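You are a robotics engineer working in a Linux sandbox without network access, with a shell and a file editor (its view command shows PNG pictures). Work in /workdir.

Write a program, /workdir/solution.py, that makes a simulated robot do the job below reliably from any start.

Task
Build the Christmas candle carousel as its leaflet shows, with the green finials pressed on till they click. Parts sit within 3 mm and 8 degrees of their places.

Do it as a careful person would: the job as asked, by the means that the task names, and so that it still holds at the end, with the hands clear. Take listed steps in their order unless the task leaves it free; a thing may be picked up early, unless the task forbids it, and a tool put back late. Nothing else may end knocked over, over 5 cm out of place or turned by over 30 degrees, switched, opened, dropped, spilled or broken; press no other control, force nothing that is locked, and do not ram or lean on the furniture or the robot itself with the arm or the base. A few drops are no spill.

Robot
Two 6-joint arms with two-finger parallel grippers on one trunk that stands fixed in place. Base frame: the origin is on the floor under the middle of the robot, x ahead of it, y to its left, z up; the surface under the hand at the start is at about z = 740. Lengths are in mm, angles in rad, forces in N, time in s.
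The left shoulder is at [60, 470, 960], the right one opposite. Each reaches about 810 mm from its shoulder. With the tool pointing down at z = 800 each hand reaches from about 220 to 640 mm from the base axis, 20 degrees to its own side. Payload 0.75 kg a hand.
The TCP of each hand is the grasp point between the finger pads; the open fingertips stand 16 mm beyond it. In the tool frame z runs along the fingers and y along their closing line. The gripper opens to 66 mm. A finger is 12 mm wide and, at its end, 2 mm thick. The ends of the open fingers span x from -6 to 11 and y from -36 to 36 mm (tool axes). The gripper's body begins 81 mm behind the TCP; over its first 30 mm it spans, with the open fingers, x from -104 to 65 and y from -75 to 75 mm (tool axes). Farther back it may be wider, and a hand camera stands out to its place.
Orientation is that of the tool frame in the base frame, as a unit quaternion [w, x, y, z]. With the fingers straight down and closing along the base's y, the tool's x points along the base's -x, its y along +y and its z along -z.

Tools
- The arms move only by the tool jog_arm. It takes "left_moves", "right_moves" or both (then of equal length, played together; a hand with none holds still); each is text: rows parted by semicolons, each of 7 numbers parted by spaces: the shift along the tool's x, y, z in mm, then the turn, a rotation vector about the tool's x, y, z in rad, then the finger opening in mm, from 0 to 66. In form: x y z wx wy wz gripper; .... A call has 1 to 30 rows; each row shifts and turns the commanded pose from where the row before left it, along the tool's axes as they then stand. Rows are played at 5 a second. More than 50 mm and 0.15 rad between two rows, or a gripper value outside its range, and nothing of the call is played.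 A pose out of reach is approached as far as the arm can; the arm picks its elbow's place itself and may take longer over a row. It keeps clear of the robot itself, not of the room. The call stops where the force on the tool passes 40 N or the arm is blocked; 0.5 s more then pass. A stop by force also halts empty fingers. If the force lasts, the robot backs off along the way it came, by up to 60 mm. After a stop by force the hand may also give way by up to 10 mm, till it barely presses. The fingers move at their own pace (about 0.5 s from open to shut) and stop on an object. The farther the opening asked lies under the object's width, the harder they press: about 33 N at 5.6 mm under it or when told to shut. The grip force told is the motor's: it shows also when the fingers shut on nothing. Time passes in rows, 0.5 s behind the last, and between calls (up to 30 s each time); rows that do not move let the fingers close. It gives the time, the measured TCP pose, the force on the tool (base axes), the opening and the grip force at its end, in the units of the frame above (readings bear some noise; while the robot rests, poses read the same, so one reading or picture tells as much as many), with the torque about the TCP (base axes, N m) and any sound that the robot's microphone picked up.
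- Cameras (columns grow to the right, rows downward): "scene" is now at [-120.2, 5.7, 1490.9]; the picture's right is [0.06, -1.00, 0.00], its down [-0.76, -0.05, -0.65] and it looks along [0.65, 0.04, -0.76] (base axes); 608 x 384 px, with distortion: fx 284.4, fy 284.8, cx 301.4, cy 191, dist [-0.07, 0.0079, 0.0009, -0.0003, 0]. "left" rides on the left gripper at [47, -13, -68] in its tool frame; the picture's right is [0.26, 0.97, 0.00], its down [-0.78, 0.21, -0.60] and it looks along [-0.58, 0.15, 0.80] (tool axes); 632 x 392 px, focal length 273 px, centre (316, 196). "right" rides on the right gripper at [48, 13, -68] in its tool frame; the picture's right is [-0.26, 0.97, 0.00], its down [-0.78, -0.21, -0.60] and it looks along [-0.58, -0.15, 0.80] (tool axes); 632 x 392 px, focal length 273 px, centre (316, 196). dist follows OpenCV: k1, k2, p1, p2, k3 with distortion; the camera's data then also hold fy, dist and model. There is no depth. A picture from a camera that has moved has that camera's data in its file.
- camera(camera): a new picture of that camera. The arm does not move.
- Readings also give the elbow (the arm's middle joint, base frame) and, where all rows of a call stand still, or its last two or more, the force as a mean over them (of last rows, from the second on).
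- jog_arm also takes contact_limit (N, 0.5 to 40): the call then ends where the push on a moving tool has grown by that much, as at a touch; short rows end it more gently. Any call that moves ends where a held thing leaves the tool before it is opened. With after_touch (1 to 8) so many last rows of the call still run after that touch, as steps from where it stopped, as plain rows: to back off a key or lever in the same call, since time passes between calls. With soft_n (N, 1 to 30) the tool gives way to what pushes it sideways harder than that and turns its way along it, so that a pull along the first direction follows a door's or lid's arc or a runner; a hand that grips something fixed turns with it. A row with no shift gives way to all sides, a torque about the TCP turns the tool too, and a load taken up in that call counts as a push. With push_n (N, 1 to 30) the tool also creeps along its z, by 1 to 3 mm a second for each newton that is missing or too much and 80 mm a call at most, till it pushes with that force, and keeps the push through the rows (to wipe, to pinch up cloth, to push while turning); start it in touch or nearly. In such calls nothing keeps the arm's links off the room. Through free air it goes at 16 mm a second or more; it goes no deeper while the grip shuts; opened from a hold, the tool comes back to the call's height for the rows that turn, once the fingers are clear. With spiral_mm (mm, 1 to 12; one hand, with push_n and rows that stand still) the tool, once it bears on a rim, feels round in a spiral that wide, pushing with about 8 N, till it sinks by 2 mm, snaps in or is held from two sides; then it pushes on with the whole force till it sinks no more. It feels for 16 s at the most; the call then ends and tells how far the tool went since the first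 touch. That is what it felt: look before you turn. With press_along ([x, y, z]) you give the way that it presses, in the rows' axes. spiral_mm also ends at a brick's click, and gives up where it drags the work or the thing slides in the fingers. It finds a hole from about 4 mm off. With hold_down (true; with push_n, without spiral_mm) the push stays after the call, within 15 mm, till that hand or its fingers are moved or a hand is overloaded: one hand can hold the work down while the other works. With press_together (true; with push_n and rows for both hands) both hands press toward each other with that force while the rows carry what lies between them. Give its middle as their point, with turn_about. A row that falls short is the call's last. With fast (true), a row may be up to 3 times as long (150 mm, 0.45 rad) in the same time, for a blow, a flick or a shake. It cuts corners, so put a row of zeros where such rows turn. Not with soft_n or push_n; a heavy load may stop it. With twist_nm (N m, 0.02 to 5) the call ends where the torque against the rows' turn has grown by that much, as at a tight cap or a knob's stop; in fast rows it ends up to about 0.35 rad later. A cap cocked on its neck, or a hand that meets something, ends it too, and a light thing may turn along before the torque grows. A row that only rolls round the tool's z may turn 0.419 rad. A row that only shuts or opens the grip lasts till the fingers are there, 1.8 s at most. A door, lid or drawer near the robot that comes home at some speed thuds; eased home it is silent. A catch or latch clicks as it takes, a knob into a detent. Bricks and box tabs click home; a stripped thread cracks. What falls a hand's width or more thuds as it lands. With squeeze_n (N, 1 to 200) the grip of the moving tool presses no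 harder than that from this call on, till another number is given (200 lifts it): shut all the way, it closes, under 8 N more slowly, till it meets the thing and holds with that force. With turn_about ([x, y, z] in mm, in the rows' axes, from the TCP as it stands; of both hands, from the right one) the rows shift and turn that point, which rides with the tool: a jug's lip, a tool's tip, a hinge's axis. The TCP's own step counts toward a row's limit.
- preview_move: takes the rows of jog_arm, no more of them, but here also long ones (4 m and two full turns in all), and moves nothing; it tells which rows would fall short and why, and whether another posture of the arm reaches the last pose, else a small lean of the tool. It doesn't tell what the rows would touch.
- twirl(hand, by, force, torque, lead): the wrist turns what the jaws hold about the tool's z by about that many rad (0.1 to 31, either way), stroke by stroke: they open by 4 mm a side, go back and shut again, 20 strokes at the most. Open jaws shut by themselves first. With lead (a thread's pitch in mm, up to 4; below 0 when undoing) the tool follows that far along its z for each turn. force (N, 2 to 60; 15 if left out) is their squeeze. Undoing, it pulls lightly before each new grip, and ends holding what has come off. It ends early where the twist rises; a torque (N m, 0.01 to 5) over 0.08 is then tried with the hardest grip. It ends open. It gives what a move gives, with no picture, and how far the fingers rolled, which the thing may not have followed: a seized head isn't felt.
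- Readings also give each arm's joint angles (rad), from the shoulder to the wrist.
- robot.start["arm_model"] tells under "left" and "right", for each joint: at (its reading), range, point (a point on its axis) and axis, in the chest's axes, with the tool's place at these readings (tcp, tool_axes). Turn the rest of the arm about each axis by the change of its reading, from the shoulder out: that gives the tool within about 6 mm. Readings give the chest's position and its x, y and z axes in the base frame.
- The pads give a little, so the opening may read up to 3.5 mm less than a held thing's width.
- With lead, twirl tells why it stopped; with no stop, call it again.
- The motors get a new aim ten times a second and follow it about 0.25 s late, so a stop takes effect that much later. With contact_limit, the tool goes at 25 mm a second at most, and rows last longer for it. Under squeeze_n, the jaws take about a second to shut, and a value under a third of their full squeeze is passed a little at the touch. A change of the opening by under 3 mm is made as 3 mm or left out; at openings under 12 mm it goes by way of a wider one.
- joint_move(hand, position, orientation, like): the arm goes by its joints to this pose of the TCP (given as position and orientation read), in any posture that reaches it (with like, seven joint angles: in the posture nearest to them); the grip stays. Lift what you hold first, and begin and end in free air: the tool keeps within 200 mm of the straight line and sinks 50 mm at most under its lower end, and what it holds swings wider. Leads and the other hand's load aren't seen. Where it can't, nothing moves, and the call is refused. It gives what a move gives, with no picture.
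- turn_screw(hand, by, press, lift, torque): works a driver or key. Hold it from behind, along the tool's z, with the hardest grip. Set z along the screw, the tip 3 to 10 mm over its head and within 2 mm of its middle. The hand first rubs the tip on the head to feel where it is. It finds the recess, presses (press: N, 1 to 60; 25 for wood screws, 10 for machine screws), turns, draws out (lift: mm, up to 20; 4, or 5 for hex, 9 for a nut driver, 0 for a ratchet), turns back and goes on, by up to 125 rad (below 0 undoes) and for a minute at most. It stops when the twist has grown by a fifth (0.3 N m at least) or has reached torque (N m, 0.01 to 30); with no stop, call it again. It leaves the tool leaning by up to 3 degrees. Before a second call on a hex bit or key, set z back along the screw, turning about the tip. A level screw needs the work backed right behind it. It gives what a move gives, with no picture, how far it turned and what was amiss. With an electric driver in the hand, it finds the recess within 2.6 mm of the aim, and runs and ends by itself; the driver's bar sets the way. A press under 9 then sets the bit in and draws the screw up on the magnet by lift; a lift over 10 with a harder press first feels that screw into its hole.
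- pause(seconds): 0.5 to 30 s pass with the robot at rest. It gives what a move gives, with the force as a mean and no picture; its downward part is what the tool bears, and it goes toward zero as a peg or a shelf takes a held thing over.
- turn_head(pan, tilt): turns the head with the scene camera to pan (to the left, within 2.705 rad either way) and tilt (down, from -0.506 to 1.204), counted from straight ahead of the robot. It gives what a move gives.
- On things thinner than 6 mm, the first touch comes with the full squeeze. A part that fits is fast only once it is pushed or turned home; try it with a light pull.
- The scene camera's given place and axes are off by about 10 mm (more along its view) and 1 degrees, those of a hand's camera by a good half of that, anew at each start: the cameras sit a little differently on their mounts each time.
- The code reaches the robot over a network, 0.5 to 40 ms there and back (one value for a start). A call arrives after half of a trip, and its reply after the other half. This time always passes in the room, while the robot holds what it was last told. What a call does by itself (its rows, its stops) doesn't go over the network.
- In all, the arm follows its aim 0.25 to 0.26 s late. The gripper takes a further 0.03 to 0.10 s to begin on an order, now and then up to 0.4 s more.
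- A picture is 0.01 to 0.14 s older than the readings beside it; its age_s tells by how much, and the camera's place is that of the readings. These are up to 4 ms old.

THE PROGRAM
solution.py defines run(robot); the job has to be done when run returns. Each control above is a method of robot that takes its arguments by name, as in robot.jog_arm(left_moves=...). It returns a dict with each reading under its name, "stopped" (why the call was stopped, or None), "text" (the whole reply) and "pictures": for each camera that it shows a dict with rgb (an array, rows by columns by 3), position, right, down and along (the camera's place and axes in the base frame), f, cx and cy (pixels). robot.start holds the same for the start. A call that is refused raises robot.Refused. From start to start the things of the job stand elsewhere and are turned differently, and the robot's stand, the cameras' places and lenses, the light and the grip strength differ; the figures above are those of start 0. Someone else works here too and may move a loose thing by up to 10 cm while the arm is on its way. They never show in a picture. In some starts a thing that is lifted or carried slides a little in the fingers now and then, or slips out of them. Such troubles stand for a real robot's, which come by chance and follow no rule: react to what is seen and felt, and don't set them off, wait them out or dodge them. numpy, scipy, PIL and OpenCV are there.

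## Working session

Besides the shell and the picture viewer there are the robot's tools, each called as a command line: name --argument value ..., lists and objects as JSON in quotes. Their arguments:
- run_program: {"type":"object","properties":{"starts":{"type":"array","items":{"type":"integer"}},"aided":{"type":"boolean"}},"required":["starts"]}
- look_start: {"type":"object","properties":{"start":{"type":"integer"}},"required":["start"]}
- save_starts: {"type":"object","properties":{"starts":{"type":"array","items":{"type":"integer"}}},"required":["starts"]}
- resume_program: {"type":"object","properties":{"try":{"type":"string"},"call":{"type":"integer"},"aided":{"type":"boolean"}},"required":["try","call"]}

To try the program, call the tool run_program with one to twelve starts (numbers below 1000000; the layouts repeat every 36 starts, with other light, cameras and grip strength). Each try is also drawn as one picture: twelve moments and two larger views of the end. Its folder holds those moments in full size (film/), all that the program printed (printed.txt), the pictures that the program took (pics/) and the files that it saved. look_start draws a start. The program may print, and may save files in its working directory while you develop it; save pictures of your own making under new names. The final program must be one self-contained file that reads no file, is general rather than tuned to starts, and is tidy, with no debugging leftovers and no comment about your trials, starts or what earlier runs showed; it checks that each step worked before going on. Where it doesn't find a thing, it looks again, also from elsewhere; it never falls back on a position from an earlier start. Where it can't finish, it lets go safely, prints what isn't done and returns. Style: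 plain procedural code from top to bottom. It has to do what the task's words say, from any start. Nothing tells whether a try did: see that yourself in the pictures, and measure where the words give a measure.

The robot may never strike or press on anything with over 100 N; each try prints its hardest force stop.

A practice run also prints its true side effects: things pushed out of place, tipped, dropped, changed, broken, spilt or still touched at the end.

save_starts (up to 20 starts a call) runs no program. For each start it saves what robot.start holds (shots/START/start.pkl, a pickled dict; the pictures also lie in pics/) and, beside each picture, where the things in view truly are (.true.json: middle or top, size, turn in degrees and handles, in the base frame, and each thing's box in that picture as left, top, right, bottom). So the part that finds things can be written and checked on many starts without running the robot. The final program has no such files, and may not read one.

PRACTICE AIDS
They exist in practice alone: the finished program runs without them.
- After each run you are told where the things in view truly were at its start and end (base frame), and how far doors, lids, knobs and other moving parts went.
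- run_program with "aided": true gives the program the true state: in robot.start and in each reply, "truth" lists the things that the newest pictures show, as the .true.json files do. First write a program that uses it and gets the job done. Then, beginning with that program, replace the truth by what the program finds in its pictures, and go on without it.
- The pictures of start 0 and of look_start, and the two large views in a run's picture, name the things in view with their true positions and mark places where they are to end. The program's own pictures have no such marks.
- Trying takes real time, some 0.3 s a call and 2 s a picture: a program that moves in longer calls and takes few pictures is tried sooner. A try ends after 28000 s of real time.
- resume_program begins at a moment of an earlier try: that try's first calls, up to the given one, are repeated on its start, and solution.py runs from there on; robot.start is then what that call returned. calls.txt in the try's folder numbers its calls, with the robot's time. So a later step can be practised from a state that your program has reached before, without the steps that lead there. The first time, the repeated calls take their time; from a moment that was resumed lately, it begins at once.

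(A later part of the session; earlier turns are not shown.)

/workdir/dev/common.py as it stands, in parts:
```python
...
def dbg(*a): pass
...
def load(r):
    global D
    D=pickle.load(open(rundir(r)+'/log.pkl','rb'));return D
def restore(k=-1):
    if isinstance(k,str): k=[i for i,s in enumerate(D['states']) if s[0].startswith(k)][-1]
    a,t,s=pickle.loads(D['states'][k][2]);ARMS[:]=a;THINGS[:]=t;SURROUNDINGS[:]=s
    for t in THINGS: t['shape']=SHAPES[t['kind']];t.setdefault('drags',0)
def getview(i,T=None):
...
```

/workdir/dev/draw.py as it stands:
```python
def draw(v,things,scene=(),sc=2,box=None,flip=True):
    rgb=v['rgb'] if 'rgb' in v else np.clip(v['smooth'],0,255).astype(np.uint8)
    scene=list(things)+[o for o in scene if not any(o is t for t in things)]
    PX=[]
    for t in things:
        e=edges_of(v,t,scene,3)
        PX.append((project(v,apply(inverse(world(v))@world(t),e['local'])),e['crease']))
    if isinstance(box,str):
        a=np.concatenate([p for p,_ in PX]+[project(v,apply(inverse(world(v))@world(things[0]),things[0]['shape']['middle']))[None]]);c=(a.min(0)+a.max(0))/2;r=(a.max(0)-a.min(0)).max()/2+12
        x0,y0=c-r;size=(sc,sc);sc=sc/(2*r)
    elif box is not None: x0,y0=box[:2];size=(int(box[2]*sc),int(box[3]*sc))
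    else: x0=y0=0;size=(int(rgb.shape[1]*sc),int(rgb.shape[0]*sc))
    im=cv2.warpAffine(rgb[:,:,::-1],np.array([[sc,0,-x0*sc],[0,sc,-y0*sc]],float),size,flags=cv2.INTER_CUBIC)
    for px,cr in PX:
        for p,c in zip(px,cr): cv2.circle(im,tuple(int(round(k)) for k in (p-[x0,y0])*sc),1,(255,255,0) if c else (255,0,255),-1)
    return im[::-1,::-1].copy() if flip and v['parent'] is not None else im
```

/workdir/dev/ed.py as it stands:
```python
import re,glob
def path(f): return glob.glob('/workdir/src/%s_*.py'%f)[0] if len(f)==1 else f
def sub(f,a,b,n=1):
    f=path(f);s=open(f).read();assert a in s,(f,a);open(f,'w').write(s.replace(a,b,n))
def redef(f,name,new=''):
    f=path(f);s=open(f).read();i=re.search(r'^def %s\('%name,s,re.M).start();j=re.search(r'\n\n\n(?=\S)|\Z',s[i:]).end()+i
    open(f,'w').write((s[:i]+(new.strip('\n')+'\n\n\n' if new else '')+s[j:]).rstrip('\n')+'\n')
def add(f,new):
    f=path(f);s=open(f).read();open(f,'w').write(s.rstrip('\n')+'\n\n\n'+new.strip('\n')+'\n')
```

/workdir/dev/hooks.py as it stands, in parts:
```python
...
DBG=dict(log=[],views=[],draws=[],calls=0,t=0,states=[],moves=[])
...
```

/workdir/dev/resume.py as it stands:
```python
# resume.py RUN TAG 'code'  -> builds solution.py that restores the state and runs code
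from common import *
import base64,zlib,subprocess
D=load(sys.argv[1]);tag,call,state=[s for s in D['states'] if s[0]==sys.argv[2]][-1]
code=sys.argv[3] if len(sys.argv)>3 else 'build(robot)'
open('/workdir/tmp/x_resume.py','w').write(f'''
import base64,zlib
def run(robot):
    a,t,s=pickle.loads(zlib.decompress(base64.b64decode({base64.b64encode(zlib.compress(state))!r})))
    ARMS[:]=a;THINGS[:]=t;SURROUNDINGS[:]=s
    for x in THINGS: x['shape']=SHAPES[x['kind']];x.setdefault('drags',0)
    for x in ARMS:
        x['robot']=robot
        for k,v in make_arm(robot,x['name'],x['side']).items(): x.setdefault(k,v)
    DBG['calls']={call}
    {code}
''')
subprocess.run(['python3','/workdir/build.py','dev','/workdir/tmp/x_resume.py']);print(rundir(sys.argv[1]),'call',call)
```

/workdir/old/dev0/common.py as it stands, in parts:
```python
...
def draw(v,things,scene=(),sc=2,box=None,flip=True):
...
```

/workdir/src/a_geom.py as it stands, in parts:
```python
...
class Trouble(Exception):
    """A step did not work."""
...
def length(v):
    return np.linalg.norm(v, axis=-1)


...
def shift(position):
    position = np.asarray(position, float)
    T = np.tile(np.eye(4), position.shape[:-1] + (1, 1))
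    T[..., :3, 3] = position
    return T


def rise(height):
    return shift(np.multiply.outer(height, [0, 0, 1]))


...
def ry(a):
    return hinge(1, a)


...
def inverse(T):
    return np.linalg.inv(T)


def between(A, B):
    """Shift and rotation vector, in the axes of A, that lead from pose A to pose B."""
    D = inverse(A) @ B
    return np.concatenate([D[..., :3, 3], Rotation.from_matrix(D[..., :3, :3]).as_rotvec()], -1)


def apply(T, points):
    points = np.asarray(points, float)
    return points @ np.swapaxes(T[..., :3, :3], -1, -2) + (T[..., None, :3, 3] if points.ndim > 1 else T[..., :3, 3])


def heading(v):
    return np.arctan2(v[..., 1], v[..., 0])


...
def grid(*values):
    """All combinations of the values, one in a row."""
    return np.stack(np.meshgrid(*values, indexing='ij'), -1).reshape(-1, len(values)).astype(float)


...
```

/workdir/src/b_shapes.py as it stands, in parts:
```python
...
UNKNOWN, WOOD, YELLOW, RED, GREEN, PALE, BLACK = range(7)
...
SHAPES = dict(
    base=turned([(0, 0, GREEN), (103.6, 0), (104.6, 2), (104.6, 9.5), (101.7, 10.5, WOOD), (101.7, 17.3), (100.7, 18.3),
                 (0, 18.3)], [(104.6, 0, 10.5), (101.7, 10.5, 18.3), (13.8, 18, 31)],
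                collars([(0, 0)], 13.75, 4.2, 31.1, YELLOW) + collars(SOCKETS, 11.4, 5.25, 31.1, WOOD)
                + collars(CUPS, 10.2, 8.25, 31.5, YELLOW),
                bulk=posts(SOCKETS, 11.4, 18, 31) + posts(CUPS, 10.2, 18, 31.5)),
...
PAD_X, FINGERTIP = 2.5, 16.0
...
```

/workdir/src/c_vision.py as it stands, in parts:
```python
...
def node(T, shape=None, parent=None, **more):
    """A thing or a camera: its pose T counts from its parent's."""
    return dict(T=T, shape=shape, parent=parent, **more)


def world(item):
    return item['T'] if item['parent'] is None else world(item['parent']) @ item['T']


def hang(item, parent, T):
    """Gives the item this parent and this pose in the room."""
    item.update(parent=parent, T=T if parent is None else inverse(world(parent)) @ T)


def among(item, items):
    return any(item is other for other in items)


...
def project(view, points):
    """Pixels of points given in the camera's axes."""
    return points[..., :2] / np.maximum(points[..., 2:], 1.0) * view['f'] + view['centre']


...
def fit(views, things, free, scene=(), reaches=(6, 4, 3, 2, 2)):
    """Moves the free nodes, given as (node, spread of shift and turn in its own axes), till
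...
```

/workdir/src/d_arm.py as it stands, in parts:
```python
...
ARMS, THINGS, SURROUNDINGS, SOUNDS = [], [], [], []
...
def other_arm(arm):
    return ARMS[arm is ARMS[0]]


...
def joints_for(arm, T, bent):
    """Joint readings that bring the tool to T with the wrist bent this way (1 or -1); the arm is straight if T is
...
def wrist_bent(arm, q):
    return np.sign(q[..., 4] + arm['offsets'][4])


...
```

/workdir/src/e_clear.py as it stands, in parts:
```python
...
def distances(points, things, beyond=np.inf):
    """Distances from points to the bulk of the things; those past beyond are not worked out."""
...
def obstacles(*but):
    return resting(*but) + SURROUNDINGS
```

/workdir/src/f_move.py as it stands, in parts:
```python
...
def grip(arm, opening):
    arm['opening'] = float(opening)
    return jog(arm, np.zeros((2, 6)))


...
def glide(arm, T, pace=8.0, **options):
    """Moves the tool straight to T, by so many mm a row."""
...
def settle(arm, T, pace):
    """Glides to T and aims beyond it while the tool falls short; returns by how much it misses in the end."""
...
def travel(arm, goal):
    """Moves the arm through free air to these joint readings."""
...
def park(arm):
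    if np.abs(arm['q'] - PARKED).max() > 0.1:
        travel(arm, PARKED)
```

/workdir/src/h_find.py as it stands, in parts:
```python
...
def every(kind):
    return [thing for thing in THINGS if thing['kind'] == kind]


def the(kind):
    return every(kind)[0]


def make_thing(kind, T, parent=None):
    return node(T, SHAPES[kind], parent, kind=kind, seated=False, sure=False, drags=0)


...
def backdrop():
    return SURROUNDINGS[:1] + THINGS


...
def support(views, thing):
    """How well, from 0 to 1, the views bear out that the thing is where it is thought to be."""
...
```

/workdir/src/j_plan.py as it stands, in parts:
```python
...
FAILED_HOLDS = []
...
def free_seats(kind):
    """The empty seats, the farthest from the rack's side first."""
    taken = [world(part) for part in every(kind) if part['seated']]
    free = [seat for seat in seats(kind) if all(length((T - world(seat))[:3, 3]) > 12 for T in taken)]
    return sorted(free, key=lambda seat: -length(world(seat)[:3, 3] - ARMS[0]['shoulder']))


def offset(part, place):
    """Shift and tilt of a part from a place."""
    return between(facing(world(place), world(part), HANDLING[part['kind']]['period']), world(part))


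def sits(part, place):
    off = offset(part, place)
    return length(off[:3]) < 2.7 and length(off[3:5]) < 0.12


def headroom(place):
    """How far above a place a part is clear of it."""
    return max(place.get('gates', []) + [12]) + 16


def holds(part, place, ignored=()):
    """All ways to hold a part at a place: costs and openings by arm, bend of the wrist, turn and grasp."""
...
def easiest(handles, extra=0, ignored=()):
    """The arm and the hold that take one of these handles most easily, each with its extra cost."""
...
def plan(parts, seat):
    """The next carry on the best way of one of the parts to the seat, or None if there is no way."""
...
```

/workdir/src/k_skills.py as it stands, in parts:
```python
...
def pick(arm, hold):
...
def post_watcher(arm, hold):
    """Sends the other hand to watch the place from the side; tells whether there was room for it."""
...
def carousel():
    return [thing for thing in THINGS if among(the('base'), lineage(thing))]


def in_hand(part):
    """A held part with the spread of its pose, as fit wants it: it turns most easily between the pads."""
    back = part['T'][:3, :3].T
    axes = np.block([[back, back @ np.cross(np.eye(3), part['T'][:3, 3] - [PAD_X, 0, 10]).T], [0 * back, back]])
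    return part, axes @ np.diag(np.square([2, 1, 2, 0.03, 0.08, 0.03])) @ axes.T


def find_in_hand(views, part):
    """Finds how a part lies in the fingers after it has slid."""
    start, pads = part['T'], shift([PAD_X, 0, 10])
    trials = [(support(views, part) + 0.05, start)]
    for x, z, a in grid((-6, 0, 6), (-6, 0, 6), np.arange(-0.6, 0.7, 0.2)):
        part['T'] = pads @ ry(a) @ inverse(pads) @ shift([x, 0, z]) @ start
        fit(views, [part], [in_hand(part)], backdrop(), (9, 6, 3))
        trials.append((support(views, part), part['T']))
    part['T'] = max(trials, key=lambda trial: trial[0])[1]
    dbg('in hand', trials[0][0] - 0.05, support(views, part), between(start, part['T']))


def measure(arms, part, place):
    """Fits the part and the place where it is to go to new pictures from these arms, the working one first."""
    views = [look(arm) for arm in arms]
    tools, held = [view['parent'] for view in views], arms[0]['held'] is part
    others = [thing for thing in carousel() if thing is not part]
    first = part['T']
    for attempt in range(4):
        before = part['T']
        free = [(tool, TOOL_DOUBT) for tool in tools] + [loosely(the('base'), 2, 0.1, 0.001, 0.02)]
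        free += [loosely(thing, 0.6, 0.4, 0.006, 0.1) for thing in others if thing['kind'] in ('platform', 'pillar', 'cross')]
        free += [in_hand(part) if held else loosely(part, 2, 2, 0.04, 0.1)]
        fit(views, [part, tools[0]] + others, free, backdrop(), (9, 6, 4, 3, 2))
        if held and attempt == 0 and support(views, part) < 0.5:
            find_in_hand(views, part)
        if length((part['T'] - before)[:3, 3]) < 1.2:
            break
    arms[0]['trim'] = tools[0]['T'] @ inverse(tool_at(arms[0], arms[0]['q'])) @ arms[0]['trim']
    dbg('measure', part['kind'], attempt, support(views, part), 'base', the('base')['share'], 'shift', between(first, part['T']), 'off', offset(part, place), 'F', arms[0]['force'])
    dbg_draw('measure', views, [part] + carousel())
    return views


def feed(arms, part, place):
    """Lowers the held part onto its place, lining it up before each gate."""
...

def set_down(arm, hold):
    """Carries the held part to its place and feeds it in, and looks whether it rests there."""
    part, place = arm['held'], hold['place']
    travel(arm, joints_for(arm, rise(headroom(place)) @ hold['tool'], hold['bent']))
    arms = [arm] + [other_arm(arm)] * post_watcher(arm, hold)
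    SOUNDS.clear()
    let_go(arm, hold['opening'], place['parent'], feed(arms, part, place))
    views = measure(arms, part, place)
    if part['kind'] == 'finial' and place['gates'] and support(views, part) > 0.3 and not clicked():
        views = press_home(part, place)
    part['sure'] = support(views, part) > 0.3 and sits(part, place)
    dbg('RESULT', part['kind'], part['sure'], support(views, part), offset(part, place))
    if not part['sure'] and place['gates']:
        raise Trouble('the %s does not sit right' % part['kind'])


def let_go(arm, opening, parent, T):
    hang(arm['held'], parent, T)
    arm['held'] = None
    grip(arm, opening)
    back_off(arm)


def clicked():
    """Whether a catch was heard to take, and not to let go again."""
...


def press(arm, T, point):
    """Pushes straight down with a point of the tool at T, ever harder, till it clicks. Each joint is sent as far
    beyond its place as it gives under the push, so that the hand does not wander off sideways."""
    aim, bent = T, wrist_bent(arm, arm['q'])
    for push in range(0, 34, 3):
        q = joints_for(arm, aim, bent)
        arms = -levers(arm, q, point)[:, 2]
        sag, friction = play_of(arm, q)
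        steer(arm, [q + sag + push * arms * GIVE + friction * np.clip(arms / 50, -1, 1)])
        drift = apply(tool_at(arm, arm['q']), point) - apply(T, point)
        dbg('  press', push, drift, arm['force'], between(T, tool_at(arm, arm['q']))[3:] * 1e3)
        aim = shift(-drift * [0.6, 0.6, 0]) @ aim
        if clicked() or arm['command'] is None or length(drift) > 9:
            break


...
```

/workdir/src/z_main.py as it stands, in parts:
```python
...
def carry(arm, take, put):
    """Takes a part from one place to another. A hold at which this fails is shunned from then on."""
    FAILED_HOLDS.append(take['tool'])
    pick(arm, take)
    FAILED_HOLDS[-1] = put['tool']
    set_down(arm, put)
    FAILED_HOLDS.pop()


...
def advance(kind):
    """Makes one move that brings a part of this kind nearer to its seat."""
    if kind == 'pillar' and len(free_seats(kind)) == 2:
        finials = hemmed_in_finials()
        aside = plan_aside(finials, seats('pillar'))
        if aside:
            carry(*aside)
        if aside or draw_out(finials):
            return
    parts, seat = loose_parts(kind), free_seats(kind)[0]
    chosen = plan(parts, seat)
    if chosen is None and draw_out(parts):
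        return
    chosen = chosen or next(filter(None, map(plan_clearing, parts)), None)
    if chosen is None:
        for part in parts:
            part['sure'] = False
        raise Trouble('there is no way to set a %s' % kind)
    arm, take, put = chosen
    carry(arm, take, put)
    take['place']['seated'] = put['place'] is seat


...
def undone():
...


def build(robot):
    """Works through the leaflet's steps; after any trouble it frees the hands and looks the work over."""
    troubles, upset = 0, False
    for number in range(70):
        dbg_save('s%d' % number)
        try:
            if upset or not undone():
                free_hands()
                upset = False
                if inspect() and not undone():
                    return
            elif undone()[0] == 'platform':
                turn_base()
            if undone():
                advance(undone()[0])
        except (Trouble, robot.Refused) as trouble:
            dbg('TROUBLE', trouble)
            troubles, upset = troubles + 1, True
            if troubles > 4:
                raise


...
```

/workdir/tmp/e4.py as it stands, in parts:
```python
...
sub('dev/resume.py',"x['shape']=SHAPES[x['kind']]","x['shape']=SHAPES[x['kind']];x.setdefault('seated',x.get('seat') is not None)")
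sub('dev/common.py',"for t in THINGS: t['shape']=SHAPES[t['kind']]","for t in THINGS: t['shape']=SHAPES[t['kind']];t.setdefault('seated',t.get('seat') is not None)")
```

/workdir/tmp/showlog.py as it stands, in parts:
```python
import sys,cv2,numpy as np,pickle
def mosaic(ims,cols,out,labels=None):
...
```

```bash
cd /workdir && X="^left\|^right\|^chest\|^head\|settle\|approach\|inspect\|track\|SAVE\|plan\|gripped" W=140 ./lg 23_16 | uniq | head -100
```

```text
[c504 v-1] hold finial left at [385. 217. 766.] lean 97 grasp 0 alpha 60 bent 1 open 32.60 cost 1.76
[c504 v-1] hold finial left at [564. 24. 880.] lean 0 grasp 0 alpha 60 bent 1 open 32.60 cost 1.48
[c519 v1] REFUSED left it found no way there; nothing moved [-0.53 0.65 0.93 -0.93 0.87 -2.06]
[c526 v3] in hand 0.44 0.44 [0. 0. 0. 0. 0. -0.]
[c526 v3] measure finial 1 0.45 base 0.62 shift [0.68 1.08 -1.06 0.01 0.05 -0.] off [-0.87 1.05 26.02 0.01 0.04 -0.] F [4.7 -2.2 3.5]
[c529 v5] in hand 0.47 0.47 [-0. 0. 0. 0. -0. 0.]
[c529 v5] measure finial 0 0.47 base 0.58 shift [0.03 0. -0.19 0.01 0.01 -0.] off [0.32 0.73 15.04 0.01 0.01 -0.] F [3.7 -2.2 3.8]
[c532 v7] in hand 0.42 0.42 [-0. -0. 0. -0. -0. -0.]
[c532 v7] measure finial 0 0.42 base 0.55 shift [-0.03 0.03 0.21 -0.01 -0.02 0.] off [-0.11 1.27 2.96 -0.01 -0.03 0.] F [3.8 -0.9 3.5]
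[c533 v7] down [-0.03 0.46 1.97] [-1.5 2.6 -5.3]
[c537 v9] measure finial 1 0.83 base 0.79 shift [-0.65 0.69 1.94 0.03 0.04 0.01] off [-0.64 0.7 1.94 0.03 0.04 -0.] F [16.8 -9.6 -5.]
[c537 v9] hold knob right at [564. 24. 880.] lean 0 grasp 0 alpha 74 bent 1 open 16.00 cost 0.43
[c541 v10] measure finial 1 0.78 base 0.00 shift [0.97 -0.9 0.62 0.01 0. -0.] off [0.36 -0.22 2.49 0.04 0.05 0.] F [-17.5 -9.4 3.1]
[c544 v10] press 0 [0.31 -0.25 2.82] [-1.8 -0.4 5.3] [0.53 0.43 -0.49]
[c545 v10] press 3 [0.64 0.02 2.38] [-0.9 -0.4 8.3] [1.63 -4.57 -2.63]
[c546 v10] press 6 [0.46 -0.12 1.84] [4.5 1.9 11.5] [2.05 -8.84 -3.78]
[c547 v10] press 9 [0.47 -0.44 0.72] [7. 4.3 13.] [6.54 -13.3 0.01]
[c548 v10] HEARD snap
[c548 v10] press 12 [0.27 -0.67 0.29] [-8.3 -4.8 17.1] [5.76 -10.09 8.43]
[c550 v11] measure finial 1 0.77 base 0.00 shift [-0.58 -0.22 -1.28 0.01 -0. 0.] off [-0.28 -0.38 1.23 0.05 0.04 0.] F [1.2 0.3 -8.5]
[c550 v11] RESULT finial True 0.77 [-0.28 -0.38 1.23 0.05 0.04 0.]
[c550 v11] hold finial left at [342. 360. 749.] lean 97 grasp 42 alpha 53 bent 1 open 32.60 cost 1.72
[c550 v11] hold finial left at [470. -18. 880.] lean 0 grasp 42 alpha 53 bent 1 open 32.60 cost 1.47
[c567 v15] in hand 0.21 0.21 [0. 0. 0. 0. -0. -0.]
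[c567 v15] measure finial 1 0.22 base 0.93 shift [1.47 -1.01 -0.07 0. -0.03 -0.] off [1.9 -0.62 25.45 0.01 -0.03 -0.] F [-5.1 10.6 0.7]
[c570 v17] in hand 0.20 0.20 [0. -0. 0. -0. 0. 0.]
[c570 v17] measure finial 0 0.20 base 0.91 shift [-0.1 0.09 -0.04 0. 0.02 0.] off [-0.13 0.19 17.78 0. 0.01 -0.] F [11.5 -27.1 -2.1]
[c573 v19] in hand 0.17 0.17 [0. 0. 0. 0. -0. -0.]
[c573 v19] measure finial 0 0.17 base 0.92 shift [0.21 0.04 0.07 0. -0.03 0.] off [0.82 0.27 2.86 0.01 -0.02 0.] F [-4.6 9.4 2.7]
[c574 v19] down [1.65 -0.98 2.64] [-1.7 3. 4.8]
[c578 v21] measure finial 1 0.79 base 0.94 shift [0.23 0.06 2.3 0.01 -0.02 0.09] off [0.24 0.04 2.3 0. -0.02 0.] F [11. -24.3 -3.8]
[c578 v21] hold knob right at [469. -16. 879.] lean 0 grasp 0 alpha 74 bent 1 open 16.00 cost 0.38
[c582 v22] measure finial 1 0.77 base 0.00 shift [0.27 -2.36 0.62 0.02 -0.01 0.] off [0.5 -2.32 2.91 0.03 -0.03 0.] F [20.6 9.4 -5.3]
[c585 v22] press 0 [-0.47 0.55 2.81] [-13. -5. 5.8] [-0.3 0.03 -0.81]
[c586 v22] press 3 [-0.27 0.67 2.43] [-4.1 -1.5 7.6] [0.42 -1.74 -1.14]
[c587 v22] press 6 [-0.37 1.12 2.06] [-4.7 -2. 12.2] [0.44 -5.06 -2.76]
[c588 v22] press 9 [-0.26 1.23 1.87] [2.9 2.3 15.1] [1.04 -5.7 -2.99]
[c589 v22] press 12 [0.15 0.99 1.1] [7.5 4.8 17.8] [3.27 -8.83 -4.21]
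[c590 v22] press 15 [0.25 0.79 0.9] [4.8 3.5 20.8] [3.38 -8.66 -4.73]
[c591 v22] HEARD snap
[c591 v22] press 18 [-0.02 0.38 0.4] [7.6 6.5 23.] [1.68 -6.77 -8.61]
[c593 v23] measure finial 0 0.79 base 0.00 shift [-0.11 -0.4 -1.1 0.01 -0.01 -0.] off [0.42 -2.7 1.8 0.03 -0.04 0.] F [0.9 1.7 -7.7]
[c593 v23] RESULT finial False 0.79 [0.42 -2.7 1.8 0.03 -0.04 0.]
[c593 v23] TROUBLE the finial does not sit right
[c608 v27] examine finial [468.56 -16.54 890.28] 1.85 0.87 moved [-1.53 3.26 -0.52]
[c608 v27] hold finial right at [469. -16. 880.] lean 2 grasp 10 alpha 15 bent 1 open 32.60 cost 0.33
[c608 v27] hold finial right at [469. -17. 879.] lean 0 grasp 10 alpha 15 bent 1 open 32.60 cost 0.51
[c625 v31] in hand 0.39 0.39 [-0. 0. 0. -0. 0. 0.]
[c625 v31] measure finial 1 0.36 base 0.87 shift [0.22 -1.25 -2.14 -0. 0.16 -0.] off [3.54 0.24 25.74 -0.01 0.17 0.] F [-13.9 -15.6 -2.9]
[c628 v33] in hand 0.35 0.35 [0. 0. -0. -0. 0. 0.]
[c628 v33] measure finial 0 0.35 base 0.87 shift [-0.25 0.43 0.23 0.01 0.02 0.] off [-0.25 -0.13 14.55 0.02 0.03 -0.] F [14.5 18.7 -1.8]
[c631 v35] in hand 0.34 0.43 [1.92 0.17 -0.3 -0.01 -0.17 -0.]
[c631 v35] measure finial 0 0.43 base 0.87 shift [1.04 0.09 -0.32 -0.01 -0.09 -0.] off [6.37 -0.55 11.91 -0.01 -0.1 0.] F [7.5 7.2 12.1]
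[c634 v37] in hand 0.34 0.34 [-0. 0. 0. 0. 0. -0.]
[c634 v37] measure finial 1 0.34 base 0.89 shift [-1.82 0.17 0.91 0.04 0.15 -0.] off [-0.18 -0.85 14.91 0.04 0.16 -0.] F [-14.1 -14.5 -1.5]
[c637 v39] in hand 0.30 0.30 [0. -0. -0. -0. 0. -0.]
[c637 v39] measure finial 2 0.26 base 0.90 shift [-7.48 0.02 3.21 -0.02 0.13 -0.] off [-8.43 -1.24 14.59 -0.02 0.08 -0.] F [9.6 9.1 11.5]
[c640 v41] in hand 0.29 0.36 [6.5 -0.02 0.05 0.01 -0.28 0.]
[c640 v41] measure finial 1 0.35 base 0.88 shift [5.56 -0.07 -0.32 -0.01 -0.19 0.] off [4.32 -0.81 13.92 -0. -0.19 -0.] F [12.8 14.7 -1.6]
[c643 v43] in hand 0.26 0.26 [0. 0. 0. -0. -0. 0.]
[c643 v43] measure finial 1 0.26 base 0.91 shift [1.41 0.04 -1.7 0. 0.07 0.] off [0.1 -1.93 13.82 0.01 0.06 -0.] F [-12.9 -14.5 -0.5]
[c646 v45] in hand 0.38 0.38 [0. -0. 0. 0. -0. 0.]
[c646 v45] measure finial 1 0.38 base 0.93 shift [-1.22 0.12 1.02 0.02 0.02 -0.] off [-2.32 -1.7 11.98 0.02 -0.03 -0.] F [7.4 8.6 12.9]
[c649 v47] in hand 0.29 0.29 [0. -0. 0. -0. -0. -0.]
[c649 v47] measure finial 0 0.29 base 0.92 shift [0.16 0.01 -0.22 0.01 0.02 -0.] off [-1.26 -1.15 10.54 0.02 -0.01 -0.] F [-3. -5.1 8.2]
[c653 v49] in hand 0.33 0.33 [-0. 0. 0. -0. 0. 0.]
[c653 v49] measure finial 0 0.33 base 0.90 shift [-0.46 0.12 0.37 0.01 -0.01 0.] off [-2.93 -0.79 15.07 0.02 -0.01 0.] F [-11.6 -15.4 -1.2]
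[c656 v51] in hand 0.29 0.29 [0. 0. 0. 0. 0. 0.]
[c656 v51] measure finial 0 0.29 base 0.89 shift [-0.32 0.22 0.32 0.01 -0. 0.] off [0.05 -0.19 17.25 0.01 -0.04 -0.] F [-3.1 -5.7 13.5]
[c659 v53] in hand 0.33 0.33 [0. 0. 0. 0. 0. -0.]
[c659 v53] measure finial 0 0.33 base 0.86 shift [0.12 0.2 -0.04 0.02 0. -0.] off [-0.6 -0.02 17.34 0.01 -0.04 0.] F [4.2 3.8 17.4]
[c662 v55] in hand 0.35 0.35 [-0. -0. 0. 0. 0. -0.]
[c662 v55] measure finial 0 0.35 base 0.80 shift [-0.02 0.19 -0.05 0.02 0.01 -0.] off [-1.25 0.44 17.83 0.01 -0.03 0.] F [5.4 4.4 17.8]
[c663 v55] HEARD pop
[c665 v57] in hand 0.32 0.32 [-0. 0. 0. -0. -0. -0.]
[c665 v57] measure finial 0 0.32 base 0.79 shift [-0.76 0.03 0.25 -0.03 0.05 -0.] off [-1.01 0.86 18.84 -0.05 0.02 0.] F [7.3 7.1 16.4]
[c668 v59] in hand 0.31 0.31 [-0. 0. 0. -0. 0. -0.]
[c668 v59] measure finial 0 0.31 base 0.76 shift [-0.17 -0.22 0. -0.02 0.01 -0.] off [4.14 -5.91 17.58 -0.03 -0.01 0.] F [5.9 5. 15.6]
[c671 v61] in hand 0.35 0.35 [0. 0. 0. -0. -0. 0.]
[c671 v61] measure finial 0 0.35 base 0.77 shift [-0.2 -0.11 0.09 -0.01 -0. 0.] off [0.87 1.87 15. -0.01 0. -0.] F [14. 16.3 -2.2]
[c674 v63] in hand 0.31 0.31 [-0. 0. 0. -0. 0. -0.]
[c674 v63] measure finial 0 0.31 base 0.82 shift [-0.03 -0.04 0.15 -0.01 -0.02 0.] off [-1.1 -0.17 15.54 0. -0.03 -0.] F [12.6 15.1 -2.]
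[c677 v65] in hand 0.30 0.30 [-0. 0. 0. 0. 0. 0.]
[c677 v65] measure finial 0 0.30 base 0.85 shift [0.16 -0.02 -0.04 -0.01 -0.01 0.] off [-0.52 -1.67 1.86 0.01 -0.01 0.] F [3.3 3.6 5.8]
[c678 v65] down [-0.02 -0.22 0.65] [-12.2 -15. 1.2]
[c682 v67] measure finial 0 0.66 base 0.85 shift [-0.01 -0.78 -0.32 0.05 -0.02 -0.03] off [0.02 -0.78 -0.32 0.05 -0.02 -0.] F [13.6 16. -1.4
[c682 v67] hold knob left at [480. 5. 879.] lean 5 grasp 0 alpha 74 bent 1 open 16.00 cost 0.34
[c687 v68] measure finial 1 0.72 base 0.00 shift [-1.58 1.76 0.54 0. -0.05 -0.01] off [-1.58 0.93 0.29 0.06 -0.06 0.] F [-9.7 21.1 1.2]
[c690 v68] press 0 [-0.11 -0.37 0.61] [0. -1.4 4.5] [-1.77 3.81 -0.3]
[c691 v68] press 3 [0.15 -0.6 0.14] [2. -4.3 6.1] [0.55 -0.34 -0.78]
[c692 v68] press 6 [-0.05 -0.28 -0.15] [2.7 -6. 8.9] [-0.15 -1.08 1.24]
[c693 v68] press 9 [0.43 0.01 -0.78] [6.8 -17.3 12.8] [2.37 -8.17 2.66]
[c694 v68] press 12 [0.55 0.12 -0.87] [-4. 10.3 16.] [2.91 -9.86 4.59]
[c695 v68] press 15 [0.44 0.14 -0.97] [-1.1 4.4 18.1] [2.77 -9.77 6.83]
[c696 v68] press 18 [0.43 0.01 -1.08] [4.1 -8. 22.2] [2.37 -7.99 3.11]
[c697 v68] press 21 [0.43 -0.21 -1.29] [4. -7.3 25.1] [3.51 -7.34 1.43]
[c698 v68] press 24 [0.77 -0.23 -1.56] [11. -23.5 28.8] [5.28 -10.03 1.7]
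[c699 v68] press 27 [0.67 -0.33 -1.66] [6.8 -14.7 31.4] [5.52 -9.93 1.9]
[c700 v68] JOG left stopped in row 1 (left hand): the force on the tool passed its limit at 40 N (the readings are from after the stop); the
[c700 v68] press 30 [1.12 -0.24 0.07] [-2.9 7.3 0.6] [6.98 -15.27 0.84]
```

```bash
cd /workdir/dev; export OMP_NUM_THREADS=1; cat > t_hand.py <<'E'
from common import *
ims=[];lab=[]
for spec in sys.argv[1:]:
  r,ids=spec.split(':');D=load(r)
  for i in map(int,ids.split(',')):
    d=[d for d in D['draws'] if any(k==i for k,_ in d['views'])][-1];v=getview(i,dict(d['views'])[i])
    th=[node(T,SHAPES[k]) for k,T in d['things']]
    c=apply(inverse(world(v))@th[0]['T'],th[0]['shape']['middle']);rr=(th[0]['shape']['reach']+6)*v['f']/c[2];c=project(v,c);box=(c[0]-rr,c[1]-rr,2*rr+1e-6,2*rr+1e-6)
    v2=dict(v,rgb=(255*(v['rgb']/255.)**.5).astype(np.uint8))
    ims.append(cv2.resize(draw(v2,th[:1],th[1:],260/(2*rr),box),(260,260)));lab.append(str(i))
    m=np.dstack([(v['colours']>>k)&1 for k in (RED,GREEN,BLACK)])*np.uint8(200)
    ims.append(cv2.resize(draw(dict(v,rgb=m),th[:1],th[1:],260/(2*rr),box),(260,260)));lab.append('')
mosaic(ims,4,'/workdir/tmp/a.png',lab)
E
python3 t_hand.py 23_16:4,5,16,17 22_0:18,19
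```

```text
(no output)
```

View /workdir/tmp/a.png

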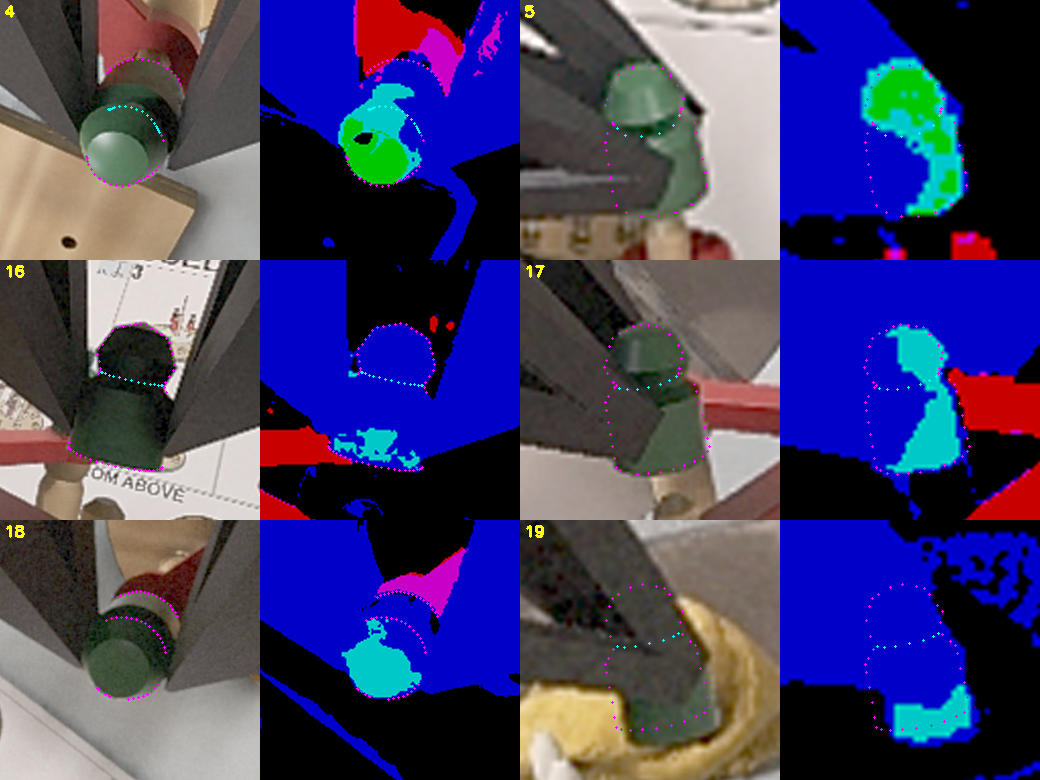

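```bash
cd /workdir/dev && export OMP_NUM_THREADS=1 && python3 - <<'E'
from ed import *
redef('k','find_in_hand','''
def find_in_hand(views, part):
    """Finds how a part lies in the fingers after it has slid."""
    start, pads = part['T'], shift([PAD_X, 0, 10])
    trials = [(1.15 * part['edge_hits'] * part['share'], start)]
    for x, z, a in grid((-6, 0, 6), (-6, 0, 6), np.arange(-0.6, 0.7, 0.2)):
        part['T'] = pads @ ry(a) @ inverse(pads) @ shift([x, 0, z]) @ start
        fit(views, [part], [in_hand(part)], backdrop() + [part['parent']], (9, 6, 3, 2))
        trials.append((part['edge_hits'] * part['share'], part['T']))
    part['T'] = max(trials, key=lambda trial: trial[0])[1]
    dbg('in hand', trials[0][0] / 1.15, max(t[0] for t in trials[1:]), between(start, part['T']))
''')
sub('k',"attempt == 0 and support(views, part) < 0.5:","attempt == 0 and part['share'] < 0.6:")
sub('k',"attempt, support(views, part), 'base'","attempt, part['share'], 'base'")
redef('k','set_down','''
def set_down(arm, hold):
    """Carries the held part to its place and feeds it in, and looks whether it rests there."""
    part, place = arm['held'], hold['place']
    travel(arm, joints_for(arm, rise(headroom(place)) @ hold['tool'], hold['bent']))
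    arms = [arm] + [other_arm(arm)] * post_watcher(arm, hold)
    let_go(arm, hold['opening'], place['parent'], feed(arms, part, place))
    views = measure(arms, part, place)
    part['sure'] = support(views, part) > 0.3 and sits(part, place)
    dbg('RESULT', part['kind'], part['sure'], support(views, part), offset(part, place))
''')
redef('k','clicked','''
def clicks():
    """How many catches were heard to take and not to let go again."""
    return SOUNDS.count('snap') + SOUNDS.count('click') - SOUNDS.count('pop')
''')
sub('k',"    aim, bent = T, wrist_bent(arm, arm['q'])","    aim, bent, before = T, wrist_bent(arm, arm['q']), clicks()")
sub('k',"if clicked() or arm['command']","if clicks() > before or arm['command']")
redef('k','press_home','''
def press_home(finial):
    """Lays the fingers on the top of a finial that stands on its pin, and presses it home."""
    knob = node(rise(120.3), None, finial['parent'], kind='knob')
    arm, hold = easiest([knob], 0, [finial])
    FAILED_HOLDS.append(hold['tool'])
    park(other_arm(arm))
    grip(arm, 4)
    travel(arm, joints_for(arm, rise(headroom(knob)) @ hold['tool'], hold['bent']))
    settle(arm, rise(6) @ hold['tool'], 4.0)
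    press(arm, hold['tool'], apply(inverse(hold['tool']) @ world(knob), [0, 0, 24]))
    glide(arm, rise(headroom(knob)) @ hold['tool'], 4.0)
''')
redef('j','sits','''
def sits(part, place):
    """Whether a part is at a place. A finial stands higher till it is pressed home."""
    off = offset(part, place)
    return length(off[:3] * [1, 1, 0.4 if part['kind'] == 'finial' else 1]) < 2.7 and length(off[3:5]) < 0.12
''')
redef('z','carry','''
def note_if_seated(part):
    """Tells whether a part was seen on an empty seat, and then notes that it belongs to the carousel."""
    for seat in free_seats(part['kind']):
        if part['sure'] and sits(part, seat):
            hang(part, seat['parent'], world(part))
            part['seated'] = True
    return part['seated']


def carry(arm, take, put):
    """Takes a part from one place to another. A hold at which this fails is shunned from then on."""
    part = take['place']
    FAILED_HOLDS.append(take['tool'])
    pick(arm, take)
    FAILED_HOLDS[-1] = put['tool']
    set_down(arm, put)
    if put['place']['gates'] and not part['sure']:
        raise Trouble('the %s does not sit right' % part['kind'])
    FAILED_HOLDS.pop()


def fasten_finials():
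    """Presses the finials on their pins, the newest first, till each was heard to click."""
    finials = sorted((finial for finial in every('finial') if finial['seated']), key=lambda finial: finial['presses'])
    for finial in finials[:1] + finials:
        if clicks() < len(finials):
            finial['presses'] += 1
            press_home(finial)
    if clicks() < len(finials):
        raise Trouble('a finial does not click')
''')
sub('h',"drags=0)","drags=0, presses=0)")
sub('resume.py',"x.setdefault('drags',0)","x.setdefault('drags',0);x.setdefault('presses',0)")
sub('common.py',"t.setdefault('drags',0)","t.setdefault('drags',0);t.setdefault('presses',0)")
sub('resume.py',"    DBG['calls']=","    SOUNDS[:]=['snap']*sum(x['seated'] and x['presses']>0 for x in every('finial'))\n    DBG['calls']=")
sub('z',"""    chosen = plan(parts, seat)
""","""    if any(map(note_if_seated, parts)):
        return
    chosen = plan(parts, seat)
""")
sub('z',"""    arm, take, put = chosen
    carry(arm, take, put)
    take['place']['seated'] = put['place'] is seat
""","""    carry(*chosen)
    note_if_seated(chosen[1]['place'])
""")
sub('z',"""            if undone():
                advance(undone()[0])
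""","""            if undone():
                advance(undone()[0])
            fasten_finials()
""")
E
python3 resume.py 21_16 s9; sed -n '/^def build/,$p' ../src/z_main.py; time python3 mock.py 21_16 fast
```

```text
2042 lines
/workdir/runs/021_start16 call 504
def build(robot):
    """Works through the leaflet's steps; after any trouble it frees the hands and looks the work over."""
    troubles, upset = 0, False
    for number in range(70):
        dbg_save('s%d' % number)
        try:
            if upset or not undone():
                free_hands()
                upset = False
                if inspect() and not undone():
                    return
            elif undone()[0] == 'platform':
                turn_base()
            if undone():
                advance(undone()[0])
            fasten_finials()
        except (Trouble, robot.Refused) as trouble:
            dbg('TROUBLE', trouble)
            troubles, upset = troubles + 1, True
            if troubles > 4:
                raise


def run(robot):
    survey(robot)
    dbg_save('found')
    build(robot)
    for arm in ARMS:
        park(arm)
Trouble: there is no way to set a candle
[c678 v205] END calls 678 robot s 733.00 real 135.63 cpu 136.23
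real	2m16.181s
user	2m9.642s
sys	0m6.715s
```

```bash
cd /workdir; X="measure\|approach\|settle\|gripped\|inspect\|press\|down\|track" W=140 ./lg 0_16 "plan candle" | uniq | head -20;  ./lg 0_16 | grep "base off\|cup\|miss"; cd dev;  cat > t_seat.py <<'E'
from common import *
D=load(sys.argv[1]);restore(sys.argv[2]);k=sys.argv[3]
print(the('base')['T'][:3,3],np.degrees(heading(the('base')['T'][:3,0])))
p=[p for p in every(k) if not p['seated']][0]
for s in free_seats(k):
    m=holds(p,s)['least'].min((1,2));print(world(s)[:3,3].round(),m)
    if m.min()<3: continue
    c=apply(world(s),[0,0,60])
    for t in sorted(obstacles(p),key=lambda t:distances(c,[t]))[:22]:
        m=holds(p,s,[t])['least'].min((1,2)) if among(t,THINGS) else [np.inf]
        if min(m)<99: print('   ',t.get('kind'),world(t)[:3,3].round(),'dist %.0f'%distances(c,[t]),m)
E
python3 t_seat.py 0_16 end candle
```

```text
[c535 v163] plan candle total [2.2 2.21 2.16 2.2] direct [inf inf inf inf] pick [0.1 0.1 0.09 0.1] seat [inf 0.25]
[c535 v163] hold candle left at [527. 223. 746.] lean 1 grasp 11 alpha 22 bent 1 open 30.00 cost 0.09
[c535 v163] hold candle left at [414. 17. 759.] lean 0 grasp 11 alpha 23 bent 1 open 30.00 cost 0.16
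[c564 v173] RESULT candle True 0.81 [-0.11 -0.1 0.75 -0. -0.01 0.]
[c564 v173] SAVE s15
[c564 v173] plan candle total [inf inf inf] direct [inf inf inf] pick [0.1 0.1 0.1] seat [inf 0.25]
[c564 v173] clearing []
[c564 v173] TROUBLE there is no way to set a candle
[c564 v173] SAVE s16
[c581 v177] examine candle [527.86 277.68 781.18] 0.52 0.90 moved [0.15 0.2 -0.31]
[c587 v179] examine candle [527.56 385.21 781.82] 0.47 0.89 moved [-0.18 0.01 -0.44]
[c594 v181] examine candle [527.59 331.7 781.55] 0.97 0.84 moved [0.2 0.22 -0.23]
[c594 v181] plan candle total [inf inf inf] direct [inf inf inf] pick [0.1 0.1 0.1] seat [inf 0.25]
[c594 v181] clearing []
[c594 v181] TROUBLE there is no way to set a candle
[c594 v181] SAVE s17
[c609 v185] examine candle [527.98 278.01 781.1] 1.26 0.88 moved [0.13 0.33 -0.08]
[c615 v187] examine candle [527.44 384.96 781.61] 0.80 0.89 moved [-0.12 -0.25 -0.21]
[c622 v189] examine candle [527.65 331.88 781.47] 1.48 0.83 moved [0.06 0.18 -0.08]
[c622 v189] plan candle total [inf inf inf] direct [inf inf inf] pick [0.1 0.1 0.1] seat [inf 0.25]
[c1 v-1] base off [34.71 -9.56 -0. -0. 0. -0.42]
[c1 v-1] hold cup left at [531. 149. 758.] lean 0 grasp 4 alpha 0 bent 1 open 36.40 cost 0.45
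[c1 v-1] hold cup left at [531. 149. 758.] lean 0 grasp 4 alpha 0 bent 1 open 36.40 cost 0.45
[c5 v0] approach cup 0.88 [-0.05 0.16 0.01 -0. -0. 0.]
[c8 v1] approach cup 0.88 [-0.1 0.13 0.05 -0. -0. 0.]
[c11 v1] drag miss [-0.01 0. 0.05 -0. -0. 0.] 19.50
[c12 v1] drag miss [-0. 0. 0.05 -0. 0. 0.] 19.50
[c13 v1] drag miss [0. 0. 0.05 -0. 0. 0.] 19.50
[c21 v3] base off [0. 0.13 0.48 -0. -0. 0.]
[c473 v147] drag miss [-0.01 -0. 0.05 -0. 0. -0.] 15.50
[c474 v147] drag miss [0.01 0. 0.05 -0. 0. -0.] 15.50
[c475 v147] drag miss [0.01 0. 0.05 -0. 0. -0.] 15.50
[495.09  54.32 740.61] 23.890027200157697
[531. -27. 760.] [ inf 0.25]
[576.  90. 760.] [1.14  inf]
[459. 136. 759.] [0.1 inf]
```

```bash
cd /workdir/dev && export OMP_NUM_THREADS=1 && python3 - <<'E'
from ed import *
redef('z','note_if_seated','''
def note_if_seated(part, seat):
    """Tells whether a part was seen on the seat, and then notes that it belongs to the carousel."""
    part['seated'] = part['sure'] and sits(part, seat)
    if part['seated']:
        hang(part, seat['parent'], world(part))
    return part['seated']
''')
sub('z',"if any(map(note_if_seated, parts)):","if any(note_if_seated(part, seat) for part in parts):")
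sub('z',"note_if_seated(chosen[1]['place'])","note_if_seated(chosen[1]['place'], seat)")
E
python3 resume.py 21_16 s9
```

```text
2041 lines
/workdir/runs/021_start16 call 504
```

resume_program --try "021_start16" --call 504

```text
start 16: the program ran to its end; ended at 1524 s after 701 calls; force stops 0; side effects: none; picture: runs/024_start16/film.png
truly, at the start (base frame, mm): turned pillar middle [586.0, 386.0, 811.0], turned -90.0 degrees; carousel candle middle [532.0, 386.0, 782.0], turned -90.0 degrees; turned pillar middle [586.0, 332.0, 811.0], turned -90.0 degrees; carousel candle middle [532.0, 332.0, 782.0], turned -90.0 degrees; turned pillar middle [586.0, 278.0, 811.0], turned -90.0 degrees; carousel candle middle [532.0, 278.0, 782.0], turned -90.0 degrees; turned pillar middle [586.0, 224.0, 811.0], turned -90.0 degrees; carousel candle middle [532.0, 224.0, 782.0], turned -90.0 degrees; carol singer middle [431.0, 249.0, 783.0], turned 3.0 degrees; carol singer middle [478.0, 305.0, 783.0], turned -90.0 degrees; carol singer middle [444.0, 293.0, 783.0], turned -173.0 degrees; carousel platform middle [575.0, -159.0, 831.0], turned -87.0 degrees; red top cross middle [371.0, -199.0, 769.0], turned -110.0 degrees; wooden rotor middle [574.0, -313.0, 776.0], turned 180.0 degrees; green finial middle [351.0, 371.0, 748.0], turned 127.0 degrees; green finial middle [401.0, 220.0, 766.0], turned 74.0 degrees
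truly, at the end (base frame, mm): turned pillar middle [530.0, 118.0, 827.0], turned -122.0 degrees; carousel candle middle [533.0, 386.0, 782.0], turned -90.0 degrees; turned pillar middle [431.0, 86.0, 827.0], turned -114.0 degrees; carousel candle middle [584.0, 86.0, 796.0], turned -169.0 degrees; turned pillar middle [453.0, -9.0, 825.0], turned -129.0 degrees; carousel candle middle [419.0, 17.0, 796.0], turned -23.0 degrees; turned pillar middle [552.0, 15.0, 825.0], turned 126.0 degrees; carousel candle middle [535.0, -31.0, 796.0], turned -37.0 degrees; carol singer middle [495.0, 22.0, 806.0], turned -42.0 degrees; carol singer middle [473.0, 69.0, 804.0], turned -159.0 degrees; carol singer middle [526.0, 66.0, 808.0], turned 18.0 degrees; carousel platform middle [495.0, 53.0, 847.0], turned -5.0 degrees; red top cross middle [492.0, 53.0, 884.0], turned 13.0 degrees; wooden rotor middle [574.0, -313.0, 776.0], turned 180.0 degrees; green finial middle [453.0, -10.0, 892.0], turned 153.0 degrees; green finial middle [555.0, 14.0, 892.0], turned 77.0 degrees
IndexError: list index out of range
[c1205 v211] END calls 1205 robot s 1524.10 real 1529.46 cpu 223.35
```

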